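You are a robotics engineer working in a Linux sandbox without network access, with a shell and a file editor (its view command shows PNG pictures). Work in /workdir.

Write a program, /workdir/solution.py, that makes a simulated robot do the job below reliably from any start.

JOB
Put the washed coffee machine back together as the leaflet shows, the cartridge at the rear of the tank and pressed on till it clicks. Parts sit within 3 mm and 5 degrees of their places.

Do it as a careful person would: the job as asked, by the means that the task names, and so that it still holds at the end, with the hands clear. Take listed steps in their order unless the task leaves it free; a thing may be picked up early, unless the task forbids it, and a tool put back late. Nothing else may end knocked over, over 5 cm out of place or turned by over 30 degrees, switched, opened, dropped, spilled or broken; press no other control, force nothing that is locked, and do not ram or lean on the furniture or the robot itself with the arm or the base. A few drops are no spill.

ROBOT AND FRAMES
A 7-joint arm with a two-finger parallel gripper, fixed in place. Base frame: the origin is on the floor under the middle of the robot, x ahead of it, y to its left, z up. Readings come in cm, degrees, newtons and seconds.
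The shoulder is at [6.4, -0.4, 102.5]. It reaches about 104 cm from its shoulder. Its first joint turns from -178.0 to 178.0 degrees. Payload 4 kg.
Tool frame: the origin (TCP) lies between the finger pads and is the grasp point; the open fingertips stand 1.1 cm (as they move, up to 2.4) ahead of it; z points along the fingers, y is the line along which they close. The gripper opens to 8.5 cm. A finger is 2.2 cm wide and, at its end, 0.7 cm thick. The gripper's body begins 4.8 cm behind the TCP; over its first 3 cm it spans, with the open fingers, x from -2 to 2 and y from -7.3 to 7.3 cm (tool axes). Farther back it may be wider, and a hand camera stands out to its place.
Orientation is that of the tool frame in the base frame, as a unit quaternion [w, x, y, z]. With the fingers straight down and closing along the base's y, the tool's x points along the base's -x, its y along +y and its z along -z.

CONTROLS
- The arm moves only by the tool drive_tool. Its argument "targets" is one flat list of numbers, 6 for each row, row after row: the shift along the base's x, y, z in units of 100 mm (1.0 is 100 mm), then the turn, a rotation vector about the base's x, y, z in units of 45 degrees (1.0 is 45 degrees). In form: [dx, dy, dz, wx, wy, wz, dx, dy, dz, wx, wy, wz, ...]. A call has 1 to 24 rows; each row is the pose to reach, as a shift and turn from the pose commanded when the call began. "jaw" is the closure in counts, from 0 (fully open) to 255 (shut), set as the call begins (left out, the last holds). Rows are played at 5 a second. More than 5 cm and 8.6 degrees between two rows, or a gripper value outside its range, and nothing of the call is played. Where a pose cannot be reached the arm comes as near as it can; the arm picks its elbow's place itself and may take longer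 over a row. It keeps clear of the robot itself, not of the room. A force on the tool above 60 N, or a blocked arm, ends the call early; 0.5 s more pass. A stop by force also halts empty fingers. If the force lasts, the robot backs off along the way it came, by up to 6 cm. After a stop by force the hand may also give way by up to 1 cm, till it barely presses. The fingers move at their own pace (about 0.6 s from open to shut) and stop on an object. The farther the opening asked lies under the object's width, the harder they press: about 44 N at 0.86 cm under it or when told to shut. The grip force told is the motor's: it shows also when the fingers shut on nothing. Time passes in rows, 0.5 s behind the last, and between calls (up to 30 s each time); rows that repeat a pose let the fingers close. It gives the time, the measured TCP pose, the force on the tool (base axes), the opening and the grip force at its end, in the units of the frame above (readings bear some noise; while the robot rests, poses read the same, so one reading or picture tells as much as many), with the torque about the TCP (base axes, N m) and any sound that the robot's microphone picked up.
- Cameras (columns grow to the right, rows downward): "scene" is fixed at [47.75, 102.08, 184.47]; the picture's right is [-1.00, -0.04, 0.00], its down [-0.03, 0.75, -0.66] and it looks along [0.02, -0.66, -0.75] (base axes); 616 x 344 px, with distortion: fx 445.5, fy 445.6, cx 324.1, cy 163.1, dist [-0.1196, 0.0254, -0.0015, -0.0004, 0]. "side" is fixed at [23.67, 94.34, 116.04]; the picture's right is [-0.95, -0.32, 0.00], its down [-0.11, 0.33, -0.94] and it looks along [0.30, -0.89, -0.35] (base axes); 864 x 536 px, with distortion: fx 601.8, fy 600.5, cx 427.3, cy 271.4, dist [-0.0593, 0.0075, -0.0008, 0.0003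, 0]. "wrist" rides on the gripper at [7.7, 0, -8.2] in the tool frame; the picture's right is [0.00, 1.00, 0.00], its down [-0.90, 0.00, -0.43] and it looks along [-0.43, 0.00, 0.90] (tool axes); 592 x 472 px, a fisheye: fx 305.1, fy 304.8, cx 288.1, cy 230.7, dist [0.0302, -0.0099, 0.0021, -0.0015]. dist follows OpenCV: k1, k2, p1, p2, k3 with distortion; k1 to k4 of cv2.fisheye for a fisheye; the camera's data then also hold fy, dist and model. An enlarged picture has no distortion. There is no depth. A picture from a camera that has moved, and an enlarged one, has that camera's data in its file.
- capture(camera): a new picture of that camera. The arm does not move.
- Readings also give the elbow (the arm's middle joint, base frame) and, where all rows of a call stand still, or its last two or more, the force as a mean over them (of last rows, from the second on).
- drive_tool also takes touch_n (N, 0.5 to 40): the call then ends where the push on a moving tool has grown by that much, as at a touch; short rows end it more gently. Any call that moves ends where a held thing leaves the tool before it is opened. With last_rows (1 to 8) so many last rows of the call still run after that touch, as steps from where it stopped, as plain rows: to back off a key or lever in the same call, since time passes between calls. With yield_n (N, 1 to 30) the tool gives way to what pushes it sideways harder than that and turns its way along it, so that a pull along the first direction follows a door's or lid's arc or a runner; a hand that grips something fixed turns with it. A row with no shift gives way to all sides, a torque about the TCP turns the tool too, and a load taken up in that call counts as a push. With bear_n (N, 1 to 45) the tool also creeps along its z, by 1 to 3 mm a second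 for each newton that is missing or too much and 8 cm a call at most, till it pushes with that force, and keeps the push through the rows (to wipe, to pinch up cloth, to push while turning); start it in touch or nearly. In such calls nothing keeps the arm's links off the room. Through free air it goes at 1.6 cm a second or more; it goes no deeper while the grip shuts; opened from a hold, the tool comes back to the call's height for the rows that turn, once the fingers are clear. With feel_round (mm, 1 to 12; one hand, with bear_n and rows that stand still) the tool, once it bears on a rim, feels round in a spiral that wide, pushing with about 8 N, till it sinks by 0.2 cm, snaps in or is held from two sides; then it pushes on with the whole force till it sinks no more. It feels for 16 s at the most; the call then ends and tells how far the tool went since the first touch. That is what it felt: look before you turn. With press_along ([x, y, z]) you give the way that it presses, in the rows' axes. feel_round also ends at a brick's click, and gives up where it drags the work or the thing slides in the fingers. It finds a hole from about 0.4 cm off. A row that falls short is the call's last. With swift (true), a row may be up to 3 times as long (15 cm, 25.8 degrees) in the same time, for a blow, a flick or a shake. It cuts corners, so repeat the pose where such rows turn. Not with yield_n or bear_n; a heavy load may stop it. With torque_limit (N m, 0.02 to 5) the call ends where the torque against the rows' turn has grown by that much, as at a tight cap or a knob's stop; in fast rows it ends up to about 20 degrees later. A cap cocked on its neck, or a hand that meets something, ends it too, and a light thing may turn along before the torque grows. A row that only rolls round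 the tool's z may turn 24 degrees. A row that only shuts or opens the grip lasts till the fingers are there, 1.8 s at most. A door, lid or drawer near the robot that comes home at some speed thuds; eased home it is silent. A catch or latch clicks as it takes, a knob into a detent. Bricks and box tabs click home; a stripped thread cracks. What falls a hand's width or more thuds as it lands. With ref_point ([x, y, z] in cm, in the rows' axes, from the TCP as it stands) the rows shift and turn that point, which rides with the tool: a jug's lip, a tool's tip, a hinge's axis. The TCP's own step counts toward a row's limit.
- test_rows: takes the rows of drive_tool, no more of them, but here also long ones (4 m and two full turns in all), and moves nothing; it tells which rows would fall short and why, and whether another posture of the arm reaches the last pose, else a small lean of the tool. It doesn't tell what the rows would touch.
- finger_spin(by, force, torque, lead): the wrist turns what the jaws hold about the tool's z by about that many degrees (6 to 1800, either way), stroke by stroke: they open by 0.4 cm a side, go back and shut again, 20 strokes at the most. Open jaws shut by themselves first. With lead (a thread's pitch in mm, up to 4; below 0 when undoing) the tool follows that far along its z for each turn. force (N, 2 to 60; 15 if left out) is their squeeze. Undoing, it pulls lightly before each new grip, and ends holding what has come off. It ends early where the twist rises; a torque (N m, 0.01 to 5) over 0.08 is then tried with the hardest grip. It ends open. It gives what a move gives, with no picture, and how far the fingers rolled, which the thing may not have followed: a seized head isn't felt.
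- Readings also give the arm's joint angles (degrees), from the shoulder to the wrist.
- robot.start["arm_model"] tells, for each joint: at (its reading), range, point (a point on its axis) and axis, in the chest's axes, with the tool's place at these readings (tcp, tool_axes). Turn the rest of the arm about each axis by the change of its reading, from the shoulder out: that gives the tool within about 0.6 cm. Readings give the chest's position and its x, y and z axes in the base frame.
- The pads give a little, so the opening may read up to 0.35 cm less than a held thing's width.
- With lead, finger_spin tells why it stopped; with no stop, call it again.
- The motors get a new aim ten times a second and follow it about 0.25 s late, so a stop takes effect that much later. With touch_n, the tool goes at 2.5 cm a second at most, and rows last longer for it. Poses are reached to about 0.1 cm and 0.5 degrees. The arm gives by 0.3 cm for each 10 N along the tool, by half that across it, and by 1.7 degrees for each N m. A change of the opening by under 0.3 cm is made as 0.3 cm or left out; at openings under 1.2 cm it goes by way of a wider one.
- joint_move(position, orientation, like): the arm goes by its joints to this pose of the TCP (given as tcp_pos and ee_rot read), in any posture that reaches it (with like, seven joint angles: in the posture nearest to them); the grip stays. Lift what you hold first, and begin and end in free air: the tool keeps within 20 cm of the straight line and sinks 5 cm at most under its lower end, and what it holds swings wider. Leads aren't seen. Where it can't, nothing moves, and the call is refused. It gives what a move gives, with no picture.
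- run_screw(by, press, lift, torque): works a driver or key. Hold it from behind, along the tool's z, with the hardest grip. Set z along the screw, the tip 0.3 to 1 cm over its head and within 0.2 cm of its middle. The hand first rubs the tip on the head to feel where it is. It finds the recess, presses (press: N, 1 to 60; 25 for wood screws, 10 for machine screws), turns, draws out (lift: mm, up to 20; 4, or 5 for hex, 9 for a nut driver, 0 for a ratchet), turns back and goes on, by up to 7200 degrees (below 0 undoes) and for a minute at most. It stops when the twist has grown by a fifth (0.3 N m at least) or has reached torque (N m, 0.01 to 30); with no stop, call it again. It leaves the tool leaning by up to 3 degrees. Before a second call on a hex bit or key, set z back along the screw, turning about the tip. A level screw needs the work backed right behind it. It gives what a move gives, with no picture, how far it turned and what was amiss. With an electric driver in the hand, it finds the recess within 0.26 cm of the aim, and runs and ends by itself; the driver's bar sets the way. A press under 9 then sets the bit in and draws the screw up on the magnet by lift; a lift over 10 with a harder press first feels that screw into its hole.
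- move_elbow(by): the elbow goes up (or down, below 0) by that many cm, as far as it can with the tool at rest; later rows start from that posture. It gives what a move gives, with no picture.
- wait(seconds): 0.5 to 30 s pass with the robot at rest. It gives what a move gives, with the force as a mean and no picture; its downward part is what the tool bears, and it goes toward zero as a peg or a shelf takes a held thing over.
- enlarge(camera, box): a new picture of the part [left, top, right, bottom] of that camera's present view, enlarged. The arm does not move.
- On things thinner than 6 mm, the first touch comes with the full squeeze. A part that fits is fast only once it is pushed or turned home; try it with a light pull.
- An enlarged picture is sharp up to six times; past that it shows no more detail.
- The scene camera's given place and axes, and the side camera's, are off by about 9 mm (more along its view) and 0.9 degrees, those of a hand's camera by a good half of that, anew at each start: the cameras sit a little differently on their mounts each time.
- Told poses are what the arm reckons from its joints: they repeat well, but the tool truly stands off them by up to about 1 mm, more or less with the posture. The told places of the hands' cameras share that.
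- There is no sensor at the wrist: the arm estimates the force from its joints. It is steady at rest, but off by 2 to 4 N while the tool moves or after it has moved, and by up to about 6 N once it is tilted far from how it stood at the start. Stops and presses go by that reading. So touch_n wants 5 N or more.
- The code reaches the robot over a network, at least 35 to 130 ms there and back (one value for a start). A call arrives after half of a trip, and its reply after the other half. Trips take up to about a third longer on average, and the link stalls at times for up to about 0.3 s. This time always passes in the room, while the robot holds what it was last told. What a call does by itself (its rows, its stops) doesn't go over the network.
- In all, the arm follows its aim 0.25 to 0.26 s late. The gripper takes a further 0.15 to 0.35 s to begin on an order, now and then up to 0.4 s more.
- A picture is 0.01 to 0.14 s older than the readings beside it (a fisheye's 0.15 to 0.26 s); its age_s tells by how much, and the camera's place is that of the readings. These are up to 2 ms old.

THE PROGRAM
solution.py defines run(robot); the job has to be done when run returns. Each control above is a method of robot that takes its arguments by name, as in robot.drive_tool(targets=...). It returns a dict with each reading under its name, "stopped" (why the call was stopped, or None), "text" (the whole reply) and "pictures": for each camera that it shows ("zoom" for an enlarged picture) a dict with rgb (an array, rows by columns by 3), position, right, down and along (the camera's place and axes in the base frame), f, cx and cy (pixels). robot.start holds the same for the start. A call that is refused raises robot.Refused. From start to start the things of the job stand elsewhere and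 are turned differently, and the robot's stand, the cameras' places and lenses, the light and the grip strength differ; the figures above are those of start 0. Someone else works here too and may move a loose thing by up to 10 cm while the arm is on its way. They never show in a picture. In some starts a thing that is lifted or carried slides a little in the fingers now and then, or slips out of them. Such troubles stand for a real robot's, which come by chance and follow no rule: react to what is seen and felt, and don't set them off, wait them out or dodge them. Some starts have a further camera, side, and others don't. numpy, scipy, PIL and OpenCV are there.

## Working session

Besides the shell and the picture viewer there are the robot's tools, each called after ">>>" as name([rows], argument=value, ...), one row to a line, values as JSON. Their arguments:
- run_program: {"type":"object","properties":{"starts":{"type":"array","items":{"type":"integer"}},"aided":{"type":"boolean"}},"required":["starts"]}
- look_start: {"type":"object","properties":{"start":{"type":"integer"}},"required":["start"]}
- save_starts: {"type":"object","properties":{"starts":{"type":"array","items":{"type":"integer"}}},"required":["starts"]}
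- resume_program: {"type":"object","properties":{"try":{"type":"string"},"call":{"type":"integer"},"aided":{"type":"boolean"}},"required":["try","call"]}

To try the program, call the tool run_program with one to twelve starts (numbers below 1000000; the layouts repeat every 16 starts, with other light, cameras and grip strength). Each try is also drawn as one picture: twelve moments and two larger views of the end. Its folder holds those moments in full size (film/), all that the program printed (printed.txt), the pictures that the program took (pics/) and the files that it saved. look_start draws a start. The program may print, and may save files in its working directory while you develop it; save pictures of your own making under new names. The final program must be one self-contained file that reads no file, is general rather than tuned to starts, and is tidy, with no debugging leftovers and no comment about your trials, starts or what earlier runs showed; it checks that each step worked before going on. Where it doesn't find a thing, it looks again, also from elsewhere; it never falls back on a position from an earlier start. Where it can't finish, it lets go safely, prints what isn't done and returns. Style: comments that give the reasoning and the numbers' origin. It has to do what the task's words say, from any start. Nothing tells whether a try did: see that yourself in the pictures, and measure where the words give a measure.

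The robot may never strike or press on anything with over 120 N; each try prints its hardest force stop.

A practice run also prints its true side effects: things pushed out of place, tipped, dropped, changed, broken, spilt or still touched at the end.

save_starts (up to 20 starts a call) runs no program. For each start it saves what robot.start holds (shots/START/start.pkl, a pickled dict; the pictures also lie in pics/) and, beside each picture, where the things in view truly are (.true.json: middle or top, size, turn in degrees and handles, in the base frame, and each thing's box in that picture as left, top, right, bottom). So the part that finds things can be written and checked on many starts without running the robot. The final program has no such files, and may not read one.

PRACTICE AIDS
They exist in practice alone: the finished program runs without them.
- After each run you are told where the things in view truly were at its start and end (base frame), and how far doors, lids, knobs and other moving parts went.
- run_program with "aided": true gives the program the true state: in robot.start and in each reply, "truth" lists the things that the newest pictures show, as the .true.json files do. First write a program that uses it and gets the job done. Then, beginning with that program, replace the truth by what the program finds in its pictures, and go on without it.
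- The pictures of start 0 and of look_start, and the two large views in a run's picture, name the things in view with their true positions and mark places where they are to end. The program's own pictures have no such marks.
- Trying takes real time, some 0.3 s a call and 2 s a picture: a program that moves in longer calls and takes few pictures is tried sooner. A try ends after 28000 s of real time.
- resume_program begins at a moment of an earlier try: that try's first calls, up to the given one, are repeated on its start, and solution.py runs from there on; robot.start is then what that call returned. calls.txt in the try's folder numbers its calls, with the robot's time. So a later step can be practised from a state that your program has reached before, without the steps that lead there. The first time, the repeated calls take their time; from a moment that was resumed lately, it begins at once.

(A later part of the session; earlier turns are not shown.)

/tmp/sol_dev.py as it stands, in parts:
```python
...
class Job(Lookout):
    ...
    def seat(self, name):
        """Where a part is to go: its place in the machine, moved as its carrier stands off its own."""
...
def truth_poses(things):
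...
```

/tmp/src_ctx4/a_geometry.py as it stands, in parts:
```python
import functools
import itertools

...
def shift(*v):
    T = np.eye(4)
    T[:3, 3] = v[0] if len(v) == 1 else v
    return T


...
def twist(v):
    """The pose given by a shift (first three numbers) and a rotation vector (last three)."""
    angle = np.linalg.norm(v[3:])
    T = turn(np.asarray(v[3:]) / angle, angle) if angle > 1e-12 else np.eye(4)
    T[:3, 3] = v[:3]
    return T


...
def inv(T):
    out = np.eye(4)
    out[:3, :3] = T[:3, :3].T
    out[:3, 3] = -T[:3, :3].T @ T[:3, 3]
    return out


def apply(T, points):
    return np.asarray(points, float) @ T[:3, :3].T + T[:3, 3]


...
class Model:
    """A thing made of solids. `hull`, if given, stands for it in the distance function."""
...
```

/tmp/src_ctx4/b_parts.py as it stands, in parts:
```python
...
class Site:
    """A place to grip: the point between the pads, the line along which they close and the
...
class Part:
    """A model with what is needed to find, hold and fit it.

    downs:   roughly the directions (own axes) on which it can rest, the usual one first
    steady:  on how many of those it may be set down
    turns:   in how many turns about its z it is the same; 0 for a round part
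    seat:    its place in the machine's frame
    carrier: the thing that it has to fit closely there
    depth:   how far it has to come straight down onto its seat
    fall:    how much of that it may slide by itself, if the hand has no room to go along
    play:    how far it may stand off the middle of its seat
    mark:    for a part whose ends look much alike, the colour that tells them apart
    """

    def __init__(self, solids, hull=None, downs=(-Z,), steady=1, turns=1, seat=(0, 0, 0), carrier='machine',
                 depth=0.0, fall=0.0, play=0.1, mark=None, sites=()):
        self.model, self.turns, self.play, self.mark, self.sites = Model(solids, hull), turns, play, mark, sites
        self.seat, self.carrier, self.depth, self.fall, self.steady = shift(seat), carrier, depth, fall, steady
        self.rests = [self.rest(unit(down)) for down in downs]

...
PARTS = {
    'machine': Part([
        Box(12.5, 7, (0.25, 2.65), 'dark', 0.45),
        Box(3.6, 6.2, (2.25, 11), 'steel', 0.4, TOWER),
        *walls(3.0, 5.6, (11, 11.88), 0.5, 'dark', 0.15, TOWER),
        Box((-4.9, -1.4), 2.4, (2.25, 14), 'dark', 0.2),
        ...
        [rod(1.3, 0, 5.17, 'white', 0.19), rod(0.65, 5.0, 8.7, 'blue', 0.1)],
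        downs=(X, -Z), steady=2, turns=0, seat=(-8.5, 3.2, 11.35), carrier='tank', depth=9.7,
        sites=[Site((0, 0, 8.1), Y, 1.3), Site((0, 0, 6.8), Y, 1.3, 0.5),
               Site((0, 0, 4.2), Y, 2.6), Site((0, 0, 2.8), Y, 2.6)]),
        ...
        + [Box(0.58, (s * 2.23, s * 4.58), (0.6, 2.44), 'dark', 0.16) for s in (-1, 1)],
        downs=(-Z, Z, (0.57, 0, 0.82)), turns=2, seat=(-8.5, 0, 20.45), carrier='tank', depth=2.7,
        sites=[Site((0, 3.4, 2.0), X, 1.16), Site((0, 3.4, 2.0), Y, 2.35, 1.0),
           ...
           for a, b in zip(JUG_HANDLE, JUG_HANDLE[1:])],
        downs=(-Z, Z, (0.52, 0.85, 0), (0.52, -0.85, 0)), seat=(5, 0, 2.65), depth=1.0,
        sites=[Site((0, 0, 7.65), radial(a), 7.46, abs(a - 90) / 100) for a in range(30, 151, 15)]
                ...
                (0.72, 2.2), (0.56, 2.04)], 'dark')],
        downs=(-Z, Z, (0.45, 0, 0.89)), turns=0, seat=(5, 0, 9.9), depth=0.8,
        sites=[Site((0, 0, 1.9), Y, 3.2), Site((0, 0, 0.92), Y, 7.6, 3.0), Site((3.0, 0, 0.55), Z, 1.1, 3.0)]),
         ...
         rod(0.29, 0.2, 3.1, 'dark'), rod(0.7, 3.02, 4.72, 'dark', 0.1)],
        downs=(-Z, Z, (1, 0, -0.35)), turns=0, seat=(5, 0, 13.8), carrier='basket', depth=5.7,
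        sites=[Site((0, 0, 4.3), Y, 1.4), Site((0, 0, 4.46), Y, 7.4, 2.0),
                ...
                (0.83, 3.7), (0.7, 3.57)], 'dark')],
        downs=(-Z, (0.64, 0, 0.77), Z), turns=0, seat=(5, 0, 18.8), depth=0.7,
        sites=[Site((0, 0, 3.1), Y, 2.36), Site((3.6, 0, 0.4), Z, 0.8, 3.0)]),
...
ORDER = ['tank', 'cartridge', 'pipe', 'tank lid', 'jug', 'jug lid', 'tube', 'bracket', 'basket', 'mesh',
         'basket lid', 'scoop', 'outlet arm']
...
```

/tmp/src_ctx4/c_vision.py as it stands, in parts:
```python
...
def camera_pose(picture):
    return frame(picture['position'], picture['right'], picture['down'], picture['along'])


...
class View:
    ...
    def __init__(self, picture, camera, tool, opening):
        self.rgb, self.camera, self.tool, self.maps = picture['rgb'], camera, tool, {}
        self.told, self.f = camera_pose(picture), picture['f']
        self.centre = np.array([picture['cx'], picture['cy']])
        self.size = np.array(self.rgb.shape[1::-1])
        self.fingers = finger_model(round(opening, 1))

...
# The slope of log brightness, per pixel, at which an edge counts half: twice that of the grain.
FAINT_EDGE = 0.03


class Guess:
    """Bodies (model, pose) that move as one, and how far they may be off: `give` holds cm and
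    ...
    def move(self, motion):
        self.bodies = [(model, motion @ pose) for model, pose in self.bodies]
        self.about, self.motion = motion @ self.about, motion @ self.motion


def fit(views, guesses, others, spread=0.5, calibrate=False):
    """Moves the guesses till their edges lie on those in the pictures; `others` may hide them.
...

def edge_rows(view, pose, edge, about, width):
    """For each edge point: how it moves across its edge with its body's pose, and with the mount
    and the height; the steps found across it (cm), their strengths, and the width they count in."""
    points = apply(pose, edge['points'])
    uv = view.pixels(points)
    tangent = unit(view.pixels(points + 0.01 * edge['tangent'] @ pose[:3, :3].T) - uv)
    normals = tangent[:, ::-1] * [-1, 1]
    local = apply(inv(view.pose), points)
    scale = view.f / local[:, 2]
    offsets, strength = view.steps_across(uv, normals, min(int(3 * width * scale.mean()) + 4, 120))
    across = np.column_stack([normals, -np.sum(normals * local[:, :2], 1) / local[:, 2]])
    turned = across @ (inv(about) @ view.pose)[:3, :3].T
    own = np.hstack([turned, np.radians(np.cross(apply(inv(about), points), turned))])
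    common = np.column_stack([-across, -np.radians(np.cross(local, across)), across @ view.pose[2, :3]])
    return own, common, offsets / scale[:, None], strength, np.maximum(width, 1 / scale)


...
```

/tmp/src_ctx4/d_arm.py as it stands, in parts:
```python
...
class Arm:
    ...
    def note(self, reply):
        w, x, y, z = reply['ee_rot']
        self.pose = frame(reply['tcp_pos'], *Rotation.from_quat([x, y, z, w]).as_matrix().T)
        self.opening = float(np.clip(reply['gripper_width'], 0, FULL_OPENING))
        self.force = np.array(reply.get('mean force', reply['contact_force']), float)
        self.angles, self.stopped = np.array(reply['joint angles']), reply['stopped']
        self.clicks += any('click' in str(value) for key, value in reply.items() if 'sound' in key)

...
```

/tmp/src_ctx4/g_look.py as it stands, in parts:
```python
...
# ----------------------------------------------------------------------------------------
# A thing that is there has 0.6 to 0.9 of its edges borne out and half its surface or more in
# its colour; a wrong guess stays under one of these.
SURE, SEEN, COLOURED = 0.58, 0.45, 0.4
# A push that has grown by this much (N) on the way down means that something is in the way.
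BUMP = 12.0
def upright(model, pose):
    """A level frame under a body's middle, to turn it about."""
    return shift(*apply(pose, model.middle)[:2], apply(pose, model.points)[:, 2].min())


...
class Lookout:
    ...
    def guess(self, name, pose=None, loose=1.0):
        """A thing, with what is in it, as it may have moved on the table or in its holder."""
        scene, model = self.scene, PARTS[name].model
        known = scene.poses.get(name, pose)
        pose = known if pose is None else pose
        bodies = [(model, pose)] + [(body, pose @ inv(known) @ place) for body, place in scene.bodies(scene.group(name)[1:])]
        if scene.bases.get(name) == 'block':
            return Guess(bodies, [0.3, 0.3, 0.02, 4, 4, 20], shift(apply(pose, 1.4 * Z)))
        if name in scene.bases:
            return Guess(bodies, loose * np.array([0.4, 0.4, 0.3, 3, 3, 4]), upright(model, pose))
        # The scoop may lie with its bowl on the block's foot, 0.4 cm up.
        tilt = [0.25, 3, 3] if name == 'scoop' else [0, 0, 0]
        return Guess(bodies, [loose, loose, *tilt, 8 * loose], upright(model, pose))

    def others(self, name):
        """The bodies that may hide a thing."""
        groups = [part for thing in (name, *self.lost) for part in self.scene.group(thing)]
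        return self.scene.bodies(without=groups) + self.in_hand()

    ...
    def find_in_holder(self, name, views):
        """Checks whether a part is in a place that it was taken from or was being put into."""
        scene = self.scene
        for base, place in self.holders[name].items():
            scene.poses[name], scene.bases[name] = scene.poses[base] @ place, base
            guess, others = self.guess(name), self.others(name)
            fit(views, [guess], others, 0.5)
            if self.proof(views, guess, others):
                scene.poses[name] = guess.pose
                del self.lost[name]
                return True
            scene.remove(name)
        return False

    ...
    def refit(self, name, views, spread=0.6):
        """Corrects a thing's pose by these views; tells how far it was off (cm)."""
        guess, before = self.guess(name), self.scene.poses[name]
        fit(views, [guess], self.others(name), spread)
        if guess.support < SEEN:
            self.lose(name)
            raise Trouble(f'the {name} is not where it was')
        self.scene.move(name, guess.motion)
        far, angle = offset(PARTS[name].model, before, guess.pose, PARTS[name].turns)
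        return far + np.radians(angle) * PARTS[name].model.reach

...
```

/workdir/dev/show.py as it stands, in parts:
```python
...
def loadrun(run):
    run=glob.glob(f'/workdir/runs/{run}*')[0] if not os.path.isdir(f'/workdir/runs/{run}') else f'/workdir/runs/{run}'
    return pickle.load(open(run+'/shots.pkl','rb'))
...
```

>>> resume_program(try="012_start2", call=141, aided=true)

```text
start 2: the program ran to its end; ended at 364 s after 30 calls; force stops 0; side effects: none; picture: runs/013_start2/film.png
truly, at the start (base frame, cm): coffee machine middle [55.3, 1.0, 82.5], turned -75.0 degrees; water tank middle [75.4, 14.0, 79.0], turned -128.0 degrees; riser pipe middle [46.8, 35.7, 80.2], turned -102.0 degrees; tank lid middle [70.0, 25.4, 75.2], turned -94.0 degrees; coffee jug middle [60.9, -26.1, 78.0], turned -105.0 degrees; jug lid middle [63.7, -40.3, 75.1], turned -98.0 degrees; mixing tube middle [45.4, 28.8, 78.6], turned -102.0 degrees; basket bracket middle [38.0, -12.1, 75.4], turned -90.0 degrees; filter basket middle [36.0, -26.7, 77.0], turned 63.0 degrees; mesh filter middle [48.2, -21.9, 76.3], turned -85.0 degrees; basket lid middle [45.7, -44.0, 75.8], turned 172.0 degrees; outlet arm middle [37.3, 5.0, 75.2], turned 130.0 degrees; coffee scoop middle [33.7, 38.7, 74.9], turned 60.0 degrees; filter cartridge middle [52.8, 51.3, 75.3], turned -121.0 degrees; leaflet middle [82.5, -21.2, 87.3], turned -86.0 degrees
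truly, at the end (base frame, cm): coffee machine middle [55.3, 1.0, 82.5], turned -75.0 degrees; water tank middle [53.1, 9.2, 90.0], turned -75.0 degrees; riser pipe middle [46.8, 35.7, 80.2], turned -102.0 degrees; tank lid middle [70.0, 25.4, 75.2], turned -94.0 degrees; coffee jug middle [60.9, -26.1, 78.0], turned -105.0 degrees; jug lid middle [63.7, -40.3, 75.1], turned -98.0 degrees; mixing tube middle [45.4, 28.8, 78.6], turned -102.0 degrees; basket bracket middle [38.0, -12.1, 75.4], turned -90.0 degrees; filter basket middle [36.0, -26.7, 77.0], turned 63.0 degrees; mesh filter middle [48.2, -21.9, 76.3], turned -85.0 degrees; basket lid middle [45.7, -44.0, 75.8], turned 172.0 degrees; outlet arm middle [37.3, 5.0, 75.2], turned 130.0 degrees; coffee scoop middle [33.7, 38.7, 74.9], turned 60.0 degrees; filter cartridge middle [56.2, 10.0, 89.8], turned 26.0 degrees; drying block middle [45.4, 28.8, 75.6], turned -102.0 degrees; leaflet middle [82.5, -21.2, 87.3], turned -86.0 degrees
truly, parts that move: microwave start button slides from 0 (shut) to 2 (open) mm: -0 at the start, -0 to -0 on the way, -0 at the end
start [56.9, 10.29, 94.85] [0.006, 0.991, 0.129, -0.035] [-1.85, -0.26, 6.07] [0.06, 0.13, 0.03] None [([56.5, 10.1, 90.4], 26.0, 4, [85.9, 94.8])] tcp None
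12 [56.94, 10.28, 94.68] [0.006, 0.991, 0.129, -0.035] [-2.27, -0.18, 10.38] [0.01, 0.31, 0.03] None [([56.5, 10.1, 90.2], 26.0, 4, [85.8, 94.6])] tcp None
17 [56.95, 10.22, 94.26] [0.002, 0.991, 0.129, -0.033] [-1.59, 0.06, 14.28] [-0.04, 0.31, 0.01] snap [([56.5, 10.1, 89.8], 26.0, 4, [85.4, 94.3])] tcp None
relax [56.95, 10.25, 94.27] [0.003, 0.991, 0.129, -0.033] [-0.23, -0.7, 8.31] [-0.05, 0.2, 0.02] None [([56.5, 10.1, 89.8], 26.0, 4, [85.4, 94.3])] tcp None
shift [56.85, 10.21, 94.25] [0.002, 0.991, 0.129, -0.029] [2.87, 1.0, 6.03] [-0.05, 0.06, -0.02] None [([56.5, 10.1, 89.8], 26.0, 3, [85.4, 94.3])] tcp None
shift [56.69, 10.15, 94.26] [0.001, 0.991, 0.129, -0.028] [4.01, 1.47, 5.59] [0.06, 0.02, 0.01] None [([56.4, 10.1, 89.8], 26.0, 2, [85.4, 94.2])] tcp None
shift [56.41, 10.07, 94.24] [0.002, 0.991, 0.129, -0.028] [4.18, 1.46, 5.26] [-0.02, 0.08, 0.08] None [([56.2, 10.0, 89.8], 26.0, 0, [85.4, 94.1])] tcp None
open [56.4, 10.06, 94.25] [0.002, 0.991, 0.129, -0.027] [1.16, 0.44, -0.96] [-0.11, 0.31, 0.09] None [([56.2, 10.0, 89.8], 26.0, 0, [85.4, 94.1])] tcp None
up [56.1, 9.92, 95.82] [0.003, 0.991, 0.129, -0.036] None [0.0, 0.17, -0.06] None [([56.2, 10.0, 89.8], 26.0, 0, [85.4, 94.1])] tcp None
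wait [56.12, 9.93, 95.8] [0.003, 0.991, 0.129, -0.036] [1.02, 0.32, -1.88] [-0.01, 0.18, -0.05] None [([56.2, 10.0, 89.8], 26.0, 0, [85.4, 94.1])] tcp None
```

```bash
cd /workdir && cp /tmp/sol_dev.py solution.py && cp -r src /tmp/src_ctx4
grep -B1 "< lower" runs/012_start2/log.txt runs/012_start5/log.txt -h | grep -v '^--' | sed 's/stopped in row \([0-9]*\): the force on the tool changed.*/TOUCH@\1/; s/  */ /g; s/q \[.*\]//' | paste - - | cut -c1-170; grep -h "< inspect" runs/012_start2/log.txt | cut -c1-140; cat dev/inhand.py
```

```text
[ 55 113.9] . drive 12 {'touch_n': 7.0} [53.3 9.31 94.07] F [-0.3 -1.2 3.1] w 5.8  	[ 55 113.9] < lower 0.044700451602139424 (0.0s)
[ 94 226.6] . drive 8 {'touch_n': 7.0} [ 34. -38.81 77.27] F [-0.6 -1.4 1.1] w 2.6  TOUCH@8	[ 94 226.6] < lower 0.06657535680277249 (0.0s)
[ 116 292.3] . drive 8 {'touch_n': 7.0} [39.19 45.94 77.91] F [-0.5 -1.4 4. ] w 2.6  	[ 116 292.3] < lower 0.0660833320072669 (0.0s)
[ 141 340.8] . drive 23 {'touch_n': 7.0} [56.9 10.28 94.87] F [-1.9 -0.3 6.1] w 1.27  	[ 141 340.8] < lower 0.2820705691438974 (0.0s)
[ 172 396.8] . drive 23 {'touch_n': 7.0} [53.16 9.18 96.84] F [ 0.1 -1.5 5. ] w 1.15  	[ 172 396.8] < lower 0.010680807542428283 (0.0s)
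[ 194 438.5] . drive 19 {'touch_n': 7.0} [50.06 8.45 98. ] F [-1.1 0.9 3.4] w 1.2  	[ 194 438.5] < lower -0.01999406693117578 (0.0s)
[ 217 486.0] . drive 12 {'touch_n': 7.0} [56.6 -3.84 85.24] F [-0.5 -0.6 1.2] w 7.28  	[ 217 486.0] < lower 0.018882645070348758 (0.0s)
[ 239 526.8] . drive 11 {'touch_n': 7.0} [56.42 -3.81 87.6 ] F [-1. 0. 3.2] w 3.15  	[ 239 526.8] < lower -0.003277802265344576 (0.0s)
[ 265 576.6] . drive 10 {'touch_n': 7.0} [56.77 -3.63 89.44] F [-0.3 -1.3 -0.2] w 2.08  	[ 265 576.6] < lower 1.0089459801412772 (0.0s)
[ 289 622.5] TEXT "time_s: 622.5\ntcp_pos: [54.7, 3.63, 91.6]\nee_rot: [-0.054, 0.792, -0.604, -0.07]\ncontact_force: [1.4, -0.5, 0.4]\nmean force: [-0.23, -0.8, 2.79]\nw
[ 312 668.1] TEXT "time_s: 668.1\ntcp_pos: [57.55, -8.13, 92.96]\nee_rot: [-0.13, 0.983, 0.126, -0.006]\ncontact_force: [-0.3, 0.1, 2.9]\nmean force: [-0.77, -1.22, 6.67]
[ 338 722.8] . drive 7 {'touch_n': 7.0} [56.6 -3.84 92.38] F [ 1. -1.1 0.2] w 1.35  	[ 338 722.8] < lower -0.09757967887311736 (0.0s)
[ 360 771.2] . drive 11 {'touch_n': 7.0} [56.54 -3.77 96.18] F [ 1.2 0.1 -0.3] w 2.4  	[ 360 771.2] < lower -0.06046032847635274 (0.0s)
[ 382 823.9] . drive 15 {'touch_n': 7.0} [43.88 30.08 80.67] F [-2.4 -2.4 -1.5] w 0.8  	[ 382 823.9] < lower 1.0427420604943052 (0.0s)
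[ 423 890.8] . drive 11 {'touch_n': 7.0} [49.85 1.9 89.36] F [ 0.1 -1.4 1. ] w 1.8  	[ 423 890.8] < lower 2.057653709605617 (0.0s)
[ 450 943.0] . drive 13 {'touch_n': 7.0} [54.75 3.11 99.37] F [-0.3 -1.3 4.2] w 2.2  	[ 450 943.0] < lower 0.05966176769483411 (0.0s)
[ 57 126.1] . drive 12 {'touch_n': 7.0} [55.06 10.03 95.4 ] F [-1.4 -0.9 0.9] w 5.8  TOUCH@12	[ 57 126.1] < lower 0.0032532758764460823 (0.0s)
[ 82 188.9] . drive 8 {'touch_n': 7.0} [ 49.94 -43.44 83.15] F [-2.6 -1.2 5.5] w 1.28  TOUCH@7	[ 82 188.9] < lower 0.30842071234070545 (0.0s)
[ 105 233.7] . drive 23 {'touch_n': 7.0} [57.77 9.99 94.62] F [-1.4 -0.7 3.6] w 1.28  TOUCH@21	[ 105 233.7] < lower 0.7551206698374529 (0.0s)
[ 136 288.9] . drive 23 {'touch_n': 7.0} [54.52 10.18 96.85] F [-2.5 -1.4 4.5] w 1.21  	[ 136 288.9] < lower 0.0427786249707367 (0.0s)
[ 159 330.4] TEXT "time_s: 330.4\ntcp_pos: [50.77, 9.89, 98.11]\nee_rot: [0.004, 0.996, 0.011, 0.083]\ncontact_force: [-0.7, 0.6, 3.6]\nmean force: [-2.02, -0.5, 7.92]\nw
[ 182 376.2] . drive 12 {'touch_n': 7.0} [54.54 -3.35 85.18] F [-2.4 -1.4 7. ] w 7.27  	[ 182 376.2] < lower 0.0062017113711760885 (0.0s)
[  58  118.1]  < inspect 0.892789313783971 tank: d[ 0.12 -0.14 -0.04] yaw -0.1 tilt 0.0/0 (0.1s)
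[ 149  355.0]  < inspect 0.7189057215373806 cartridge: d[-0.23 -0.02 -0.24] yaw 0.0 tilt 0.0/5 (0.1s)
[ 175  401.0]  < inspect 0.8077601376075202 pipe: d[ 0.19 -0.09 -0.04] yaw 0.0 tilt 0.2/0 (0.1s)
[ 197  442.3]  < inspect 0.8590089258008272 tank lid: d[ 0.11 -0.13  0.03] yaw -0.0 tilt 0.0/0 (0.1s)
[ 220  490.2]  < inspect 0.761567468704006 jug: d[ 0.05  0.01 -0.01] yaw 0.5 tilt 0.0/0 (0.2s)
[ 242  530.4]  < inspect 0.8764479504946292 jug lid: d[ 0.18 -0.12 -0.04] yaw 0.0 tilt 0.0/0 (0.1s)
[ 268  580.5]  < inspect 0.8463944323127894 tube: d[ 0.08 -0.1  -0.04] yaw 0.0 tilt 0.0/0 (0.1s)
[ 292  626.3]  < inspect 0.7850786957328174 bracket: d[ 0.07 -0.06  0.05] yaw -0.4 tilt 0.0/1 (0.1s)
[ 315  671.7]  < inspect 0.8877488669844349 basket: d[ 0.16 -0.17  0.16] yaw 0.0 tilt 0.0/1 (0.1s)
[ 341  726.6]  < inspect 0.9186815859734483 mesh: d[ 0.15 -0.04  0.12] yaw 0.0 tilt 0.0/1 (0.1s)
[ 363  775.0]  < inspect 0.8655482964618118 basket lid: d[ 0.17 -0.06  0.11] yaw 0.0 tilt 0.0/1 (0.1s)
[ 426  894.6]  < inspect 0.8452193345208994 scoop: d[ 0.01 -0.17 -0.04] yaw 1.3 tilt 0.0/2 (0.1s)
[ 453  947.2]  < inspect 0.706755595272305 outlet arm: d[ 0.07 -0.06  0.06] yaw 0.4 tilt 0.0/1 (0.1s)
from show import *
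for run in sys.argv[1:]:
    d=loadrun(run); prev=None; out=''
    for s in d['shots']:
        if s['kind']!='view': continue
        h=s['held']
        if not h: prev=None; continue
        t=[t for k,t in s['things'].items() if TRUTH_NAMES.get(k)==h and k in s['fresh']]
        if not t: continue
        c=apply(inv(s['tool']),t[0]['centre'])
        if prev is None:
            prev=apply(inv(s['grip']),PARTS[h].model.middle); out+=f"\n{run[-3:]} {h:10s} {s['n']:3d} c{prev.round(1)} g{(-s['tool'][2,:3]).round(1)}:"; first=c; out+=f' err{(c-prev).round(1)}'
        elif np.linalg.norm(c-first)>.17: out+=f" {s['n']}:{(c-first).round(1)}"
    print(out)
```

```bash
cd /workdir && for a in "012_start2 286 290" "012_start2 309 313" "012_start5 155 160" "012_start2 380 384"; do W=900 ./lg $a 'fit |\] +> |view|< refit |< settle|refit_held' | sed 's/"time_s.*chest axes[^a-z]*//; s/\[.time_s.*//' | cut -c1-330; echo; done
```

```text
[ 286 614.8] < line_up None bracket: d[ 0.13 -0.12 -0.07] yaw 0.4 tilt 0.2/0; machine: d[-0.07 -0.03 0.09] yaw 0.0 tilt 0.0/0 (0.3s)
[ 287 616.4] . drive 3 [54.65 3.67 95.87] F [ 0.9 0.1 -1.3] w 3.88 q [ -2 30 0 83 -10 70 -69] 
[ 288 618.9] . drive 20 {'touch_n': 7.0} [54.72 3.64 94.39] F [ 0.8 -0.3 -0.7] w 3.88 q [ -2 31 0 84 -10 68 -68] TOUCH@10
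[ 289 622.5] . drive 3 {'bear_n': 9, 'feel_round': 4, 'press_along': [0, 0, -1]} [54.7 3.63 91.6 ] F [-0.23 -0.8 2.79] w 3.88 q [ -2 33 0 87 -11 63 -67] stopped in row 3: it sank and bears again, or is held from two sides; the commanded pose is now the measured one 
[ 289 622.5] TEXT nstopped in row 3: it sank and bears again, or is held from two sides; the commanded pose is now the measured one" ['stopped', 'text', 'time_s', 'tcp_pos', 'ee_rot', 'contact_force', 'mean force', 'wrist_torque', 'gripper_width', 'grip_force', 'joint angles', 'elbow', "joints allow a turn about the tool's z of"
[ 289 622.5] < lower 0.01440931429223724 (0.0s)
[ 290 624.5] . drive 5 {'jaw': 117} [54.7 3.63 91.6 ] F [ 1.48 -0.51 0.18] w 4.65 q [ -2 33 0 87 -11 63 -67] 

[ 309 656.5] < line_up None basket: d[ 0.1 -0.07 -0.12] yaw 0.0 tilt 0.4/0; bracket: d[ 0.13 -0.11 0.05] yaw -0.2 tilt 0.0/1 (0.3s)
[ 310 658.2] . drive 3 [57.74 -8.05 96.08] F [-0.5 -1.1 -1. ] w 0.68 q [-16 37 -1 71 -11 78 32] 
[ 311 661.2] . drive 14 {'touch_n': 7.0} [57.77 -8.05 94.04] F [-1. -0.4 1.6] w 0.68 q [-17 38 -2 73 -12 75 34] TOUCH@12
[ 312 668.1] . drive 3 {'bear_n': 9, 'feel_round': 4, 'press_along': [0, 0, -1]} [57.55 -8.13 92.96] F [-0.77 -1.22 6.67] w 0.68 q [-18 39 -2 74 -12 74 35] stopped in row 3: it sank and bears again, or is held from two sides; the commanded pose is now the measured one 
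[ 312 668.1] TEXT nstopped in row 3: it sank and bears again, or is held from two sides; the commanded pose is now the measured one" ['stopped', 'text', 'time_s', 'tcp_pos', 'ee_rot', 'contact_force', 'mean force', 'wrist_torque', 'gripper_width', 'grip_force', 'joint angles', 'elbow', "joints allow a turn about the tool's z of"
[ 312 668.1] < lower -0.39892543170205386 (0.0s)
[ 313 669.9] . drive 5 {'jaw': 213} [57.57 -8.11 92.87] F [-0.44 0.15 1.13] w 1.4 q [-18 39 -2 74 -12 74 35] 

[ 155 320.8] . drive 1 {'touch_n': 12.0} [ 51.01 10.14 102. ] F [-1.2 -2.4 0.9] w 1.21 q [ 15 16 1 93 2 62 -13] 
[ 156 320.8] < line_up None tank lid: d[0.17 0.15 0.08] yaw 0.5 tilt 1.0/0; tank: d[0.06 0.24 0.04] yaw 1.7 tilt 0.0/0 (0.2s)
[ 157 322.2] . drive 3 [ 50.76 10.09 102.05] F [-1.3 -1.9 -0.6] w 1.21 q [ 16 16 2 94 3 62 -14] 
[ 158 326.2] . drive 19 {'touch_n': 7.0} [50.78 10.08 98.68] F [-1.7 -1.3 2.4] w 1.21 q [ 16 17 1 99 3 55 -14] TOUCH@17
[ 159 330.4] . drive 3 {'bear_n': 9, 'feel_round': 4, 'press_along': [0, 0, -1]} [50.77 9.89 98.11] F [-2.02 -0.5 7.92] w 1.21 q [ 15 18 1 99 3 54 -14] stopped in row 3: it sank and bears again, or is held from two sides; the commanded pose is now the measured one 
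[ 159 330.4] TEXT nstopped in row 3: it sank and bears again, or is held from two sides; the commanded pose is now the measured one" ['stopped', 'text', 'time_s', 'tcp_pos', 'ee_rot', 'contact_force', 'mean force', 'wrist_torque', 'gripper_width', 'grip_force', 'joint angles', 'elbow', "joints allow a turn about the tool's z of"
[ 159 330.4] < lower -0.004414031164557741 (0.0s)
[ 160 332.4] . drive 5 {'jaw': 198} [50.78 9.89 98.12] F [-1.72 0.09 2.87] w 1.87 q [ 15 18 1 99 3 54 -14] 

[ 380 819.0] < line_up None scoop: d[ 0.09 -0.03 -0.02] yaw 0.7 tilt 0.7/0; machine: d[-0.06 -0.08 0.09] yaw -0.4 tilt 0.0/0 (0.1s)
[ 381 820.3] . drive 3 [43.93 30.02 83.64] F [-2.3 -2.8 -3.2] w 0.8 q [70 55 1 94 57 73 30] 
[ 382 823.9] . drive 15 {'touch_n': 7.0} [43.88 30.08 80.67] F [-2.4 -2.4 -1.5] w 0.8 q [70 59 1 92 57 72 28] 
[ 382 823.9] < lower 1.0427420604943052 (0.0s)
[ 383 825.9] . drive 5 {'jaw': 198} [43.88 30.08 80.67] F [-2.4 -2.46 -1.47] w 1.93 q [70 59 1 92 57 72 28] 
[ 384 828.3] . drive 9 [40.01 33.48 83.77] F [-2.2 -3.1 -3. ] w 1.93 q [74 57 -1 88 53 79 30] 
[ 384 828.3] < put scoop: d[-0.03 -0.09 -3.79] yaw 0.4 tilt 0.0/0; machine: d[-0.06 -0.08 0.09] yaw -0.4 tilt 0.0/0 (1.5s)
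[ 384 828.3] < next_step block[0 c0.0] machine[0f2.0 c2.6] grips [0. 0. 8.25]a-90w1.8/c0.7 (0.3s)
```

```bash
cd /workdir && python3 - <<'E'
import re
def sub(f, a, b, n=1):
    s=open(f).read(); assert s.count(a)>=1, (f,a); open(f,'w').write(s.replace(a,b) if n==0 else s.replace(a,b,n))
sub('src/a_geometry.py','import functools\n','import copy\nimport functools\n')
f='src/c_vision.py'
sub(f,'''        self.told, self.f = camera_pose(picture), picture['f']
''','''        # The camera's told place is off against the TCP's by a millimetre or two that doesn't turn
        # with the hand, so it is reckoned from the TCP.
        self.told, self.f = camera_pose(picture), picture['f']
        self.told[:3, 3] = apply(tool, camera.on_tool[:3, 3])
''')
sub(f,'''def edge_rows(view''','''def refine(views, guess, others, spread):
    """The best of several fits of a guess. The first keeps to the nearest edges, as a wide search
    may slide onto a neighbouring line; the others have to do clearly better. While the fit is
    poor, more are begun to either side along each way that the guess may give."""
    steps = [sign * 1.5 * guess.give * axis for axis in np.eye(6)[guess.give > 0.1] for sign in (-1, 1)]
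    best = None
    for count, (step, width) in enumerate([(np.zeros(6), 0.12), (np.zeros(6), spread)] + [(s, 0.25) for s in steps]):
        if count > 1 and best.support > GOOD:
            break
        trial = copy.copy(guess)
        trial.move(guess.about @ twist(step) @ inv(guess.about))
        fit(views, [trial], others, width)
        if best is None or trial.support > best.support + 0.03:
            best = trial
    return best


def edge_rows(view''')
sub(f,'''FAINT_EDGE = 0.03
''','''FAINT_EDGE = 0.03
# A thing that is there has 0.6 to 0.9 of its edges borne out, a wrong guess mostly under 0.45.
GOOD, SURE, SEEN = 0.68, 0.58, 0.45
''')
f='src/g_look.py'
sub(f,'''# A thing that is there has 0.6 to 0.9 of its edges borne out and half its surface or more in
# its colour; a wrong guess stays under one of these.
SURE, SEEN, COLOURED = 0.58, 0.45, 0.4
''','''# A thing that is there shows its colour on half its surface or more.
COLOURED = 0.4
''')
sub(f,'''        guess, before = self.guess(name), self.scene.poses[name]
        fit(views, [guess], self.others(name), spread)
''','''        guess, before = refine(views, self.guess(name, loose=0.5), self.others(name), spread), self.scene.poses[name]
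''')
sub(f,'''            guess, others = self.guess(name), self.others(name)
            fit(views, [guess], others, 0.5)
            if self.proof''','''            others = self.others(name)
            guess = refine(views, self.guess(name), others, 0.5)
            if self.proof''')
sub(f,'''            return Guess(bodies, [0.3, 0.3, 0.02, 4, 4, 20], shift(apply(pose, 1.4 * Z)))
        if name in scene.bases:
            return Guess(bodies, loose * np.array([0.4, 0.4, 0.3, 3, 3, 4]), upright(model, pose))
''','''            return Guess(bodies, [0.2, 0.2, 0.02, 4, 4, 20 * bool(PARTS[name].turns)], shift(apply(pose, 1.4 * Z)))
        if name in scene.bases:
            return Guess(bodies, [0.3, 0.3, 0.3, 3, 3, 5 * bool(PARTS[name].turns)], upright(model, pose))
''')
sub(f,'''        return Guess(bodies, [loose, loose, *tilt, 8 * loose], upright(model, pose))''','''        return Guess(bodies, [loose, loose, *tilt, min(8, 50 / model.reach) * loose], upright(model, pose))''')
f='src/d_arm.py'
sub(f,'''        self.clicks += any('click' in str(value) for key, value in reply.items() if 'sound' in key)''',
'''        self.clicks += any(word in str(reply.get('heard')) for word in ('snap', 'click'))''')
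f='src/b_parts.py'
sub(f,'''    fall:    how much''','''    rim:     how high over its seat it stops if it misses that
    fall:    how much''')
sub(f,"how much of that it may slide by itself","how far it may slide by itself")
sub(f,'''                 depth=0.0, fall=0.0, play=0.1, mark=None, sites=()):
        self.model, self.turns, self.play, self.mark, self.sites = Model(solids, hull), turns, play, mark, sites
        self.seat, self.carrier, self.depth, self.fall, self.steady = shift(seat), carrier, depth, fall, steady
''','''                 depth=0.0, rim=None, fall=0.0, play=0.1, mark=None, sites=()):
        self.model, self.turns, self.play, self.mark, self.sites = Model(solids, hull), turns, play, mark, sites
        self.seat, self.carrier, self.steady = shift(seat), carrier, steady
        self.depth, self.rim, self.fall = depth, rim or depth, fall
''')
sub(f,"carrier='tank', depth=9.7,\n        sites=[Site((0, 0, 11)","carrier='tank', depth=9.7, rim=2.15,\n        sites=[Site((0, 0, 11)")
sub(f,"carrier='tank', depth=2.7,","carrier='tank', depth=2.7, rim=0.55,")
sub(f,"seat=(5, 0, 2.65), depth=1.0,","seat=(5, 0, 2.65), depth=1.0, rim=0.45, play=0.15,")
sub(f,"seat=(5, 0, 9.9), depth=0.8,","seat=(5, 0, 9.9), depth=0.8, play=0.4,")
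sub(f,"carrier='basket', depth=5.7,","carrier='basket', depth=5.7, rim=1.3,")
sub(f,"seat=(5, 0, 18.8), depth=0.7,","seat=(5, 0, 18.8), depth=0.7, rim=0.6, play=0.3,")
E
grep -n "depth=" src/b_parts.py | cut -c1-150; python3 - <<'E'
import sys; sys.path.insert(0,'/workdir/dev')
from show import *
for run in ('012_start2',):
    d=loadrun(run); s=d['shots'][-1]; tp=truth_poses(s['things'].values())
    for k in ORDER: print(k, (inv(tp['machine'])@tp[k])[:3,3]-PARTS[k].seat[:3,3])
E
```

```text
33:                 depth=0.0, rim=None, fall=0.0, play=0.1, mark=None, sites=()):
90:        downs=(-Z, X, -X, Y, -Y, Z), seat=(-8.5, 0, 11), depth=0.9, play=0.03, mark='white',
97:        downs=(X, -Z), steady=2, turns=0, seat=(-8.5, 3.2, 11.35), carrier='tank', depth=9.7,
102:        downs=(X,), turns=0, seat=(-8.5, 0, 11.35), carrier='tank', depth=9.7, rim=2.15,
108:        downs=(-Z, Z, (0.57, 0, 0.82)), turns=2, seat=(-8.5, 0, 20.45), carrier='tank', depth=2.7, rim=0.55,
116:        downs=(-Z, Z, (0.52, 0.85, 0), (0.52, -0.85, 0)), seat=(5, 0, 2.65), depth=1.0, rim=0.45, play=0.15,
122:        downs=(-Z, Z, (0.45, 0, 0.89)), turns=0, seat=(5, 0, 9.9), depth=0.8, play=0.4,
127:        downs=((1, 0, -0.08), Z), turns=0, seat=(5, 0, 4.55), carrier='jug lid', depth=7.6, fall=1.0,
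132:        downs=(-Z, (0.18, 0, 1), (-0.3, 1, 0), (-0.3, -1, 0)), seat=(-3, 0, 14), depth=3.0,
139:        downs=(-Z, Z, (1, 0, -0.17)), turns=0, seat=(5, 0, 13.4), carrier='bracket', depth=1.5,
146:        downs=(-Z, Z, (1, 0, -0.35)), turns=0, seat=(5, 0, 13.8), carrier='basket', depth=5.7, rim=1.3,
152:        downs=(-Z, (0.64, 0, 0.77), Z), turns=0, seat=(5, 0, 18.8), depth=0.7, rim=0.6, play=0.3,
157:        downs=(-Y, Y, (1, 0.28, -0.16), (-1, 0.28, -0.16)), steady=2, seat=(-2.2, -5.2, 2.65), depth=3.0, fall=2.0,
163:        downs=(-Z, Z, Y, -Y), seat=(-8.5, 0, 21.9), carrier='pipe', depth=1.3, mark='red',
tank [ 0.01 -0.2   0.12]
cartridge [ 0.12 -0.16  0.34]
pipe [ 0.01 -0.2   0.13]
tank lid [-0.06 -0.08  0.05]
jug [-0.02 -0.23  0.09]
jug lid [-0.12 -0.16  0.13]
tube [-0.1  -0.06  0.12]
bracket [-0.02 -0.27  0.03]
basket [-0.05 -0.28 -0.07]
mesh [ 0.04 -0.31 -0.04]
basket lid [-0.05 -0.28 -0.02]
scoop [-0.14 -0.11  0.13]
outlet arm [-0.02 -0.13  0.02]
```

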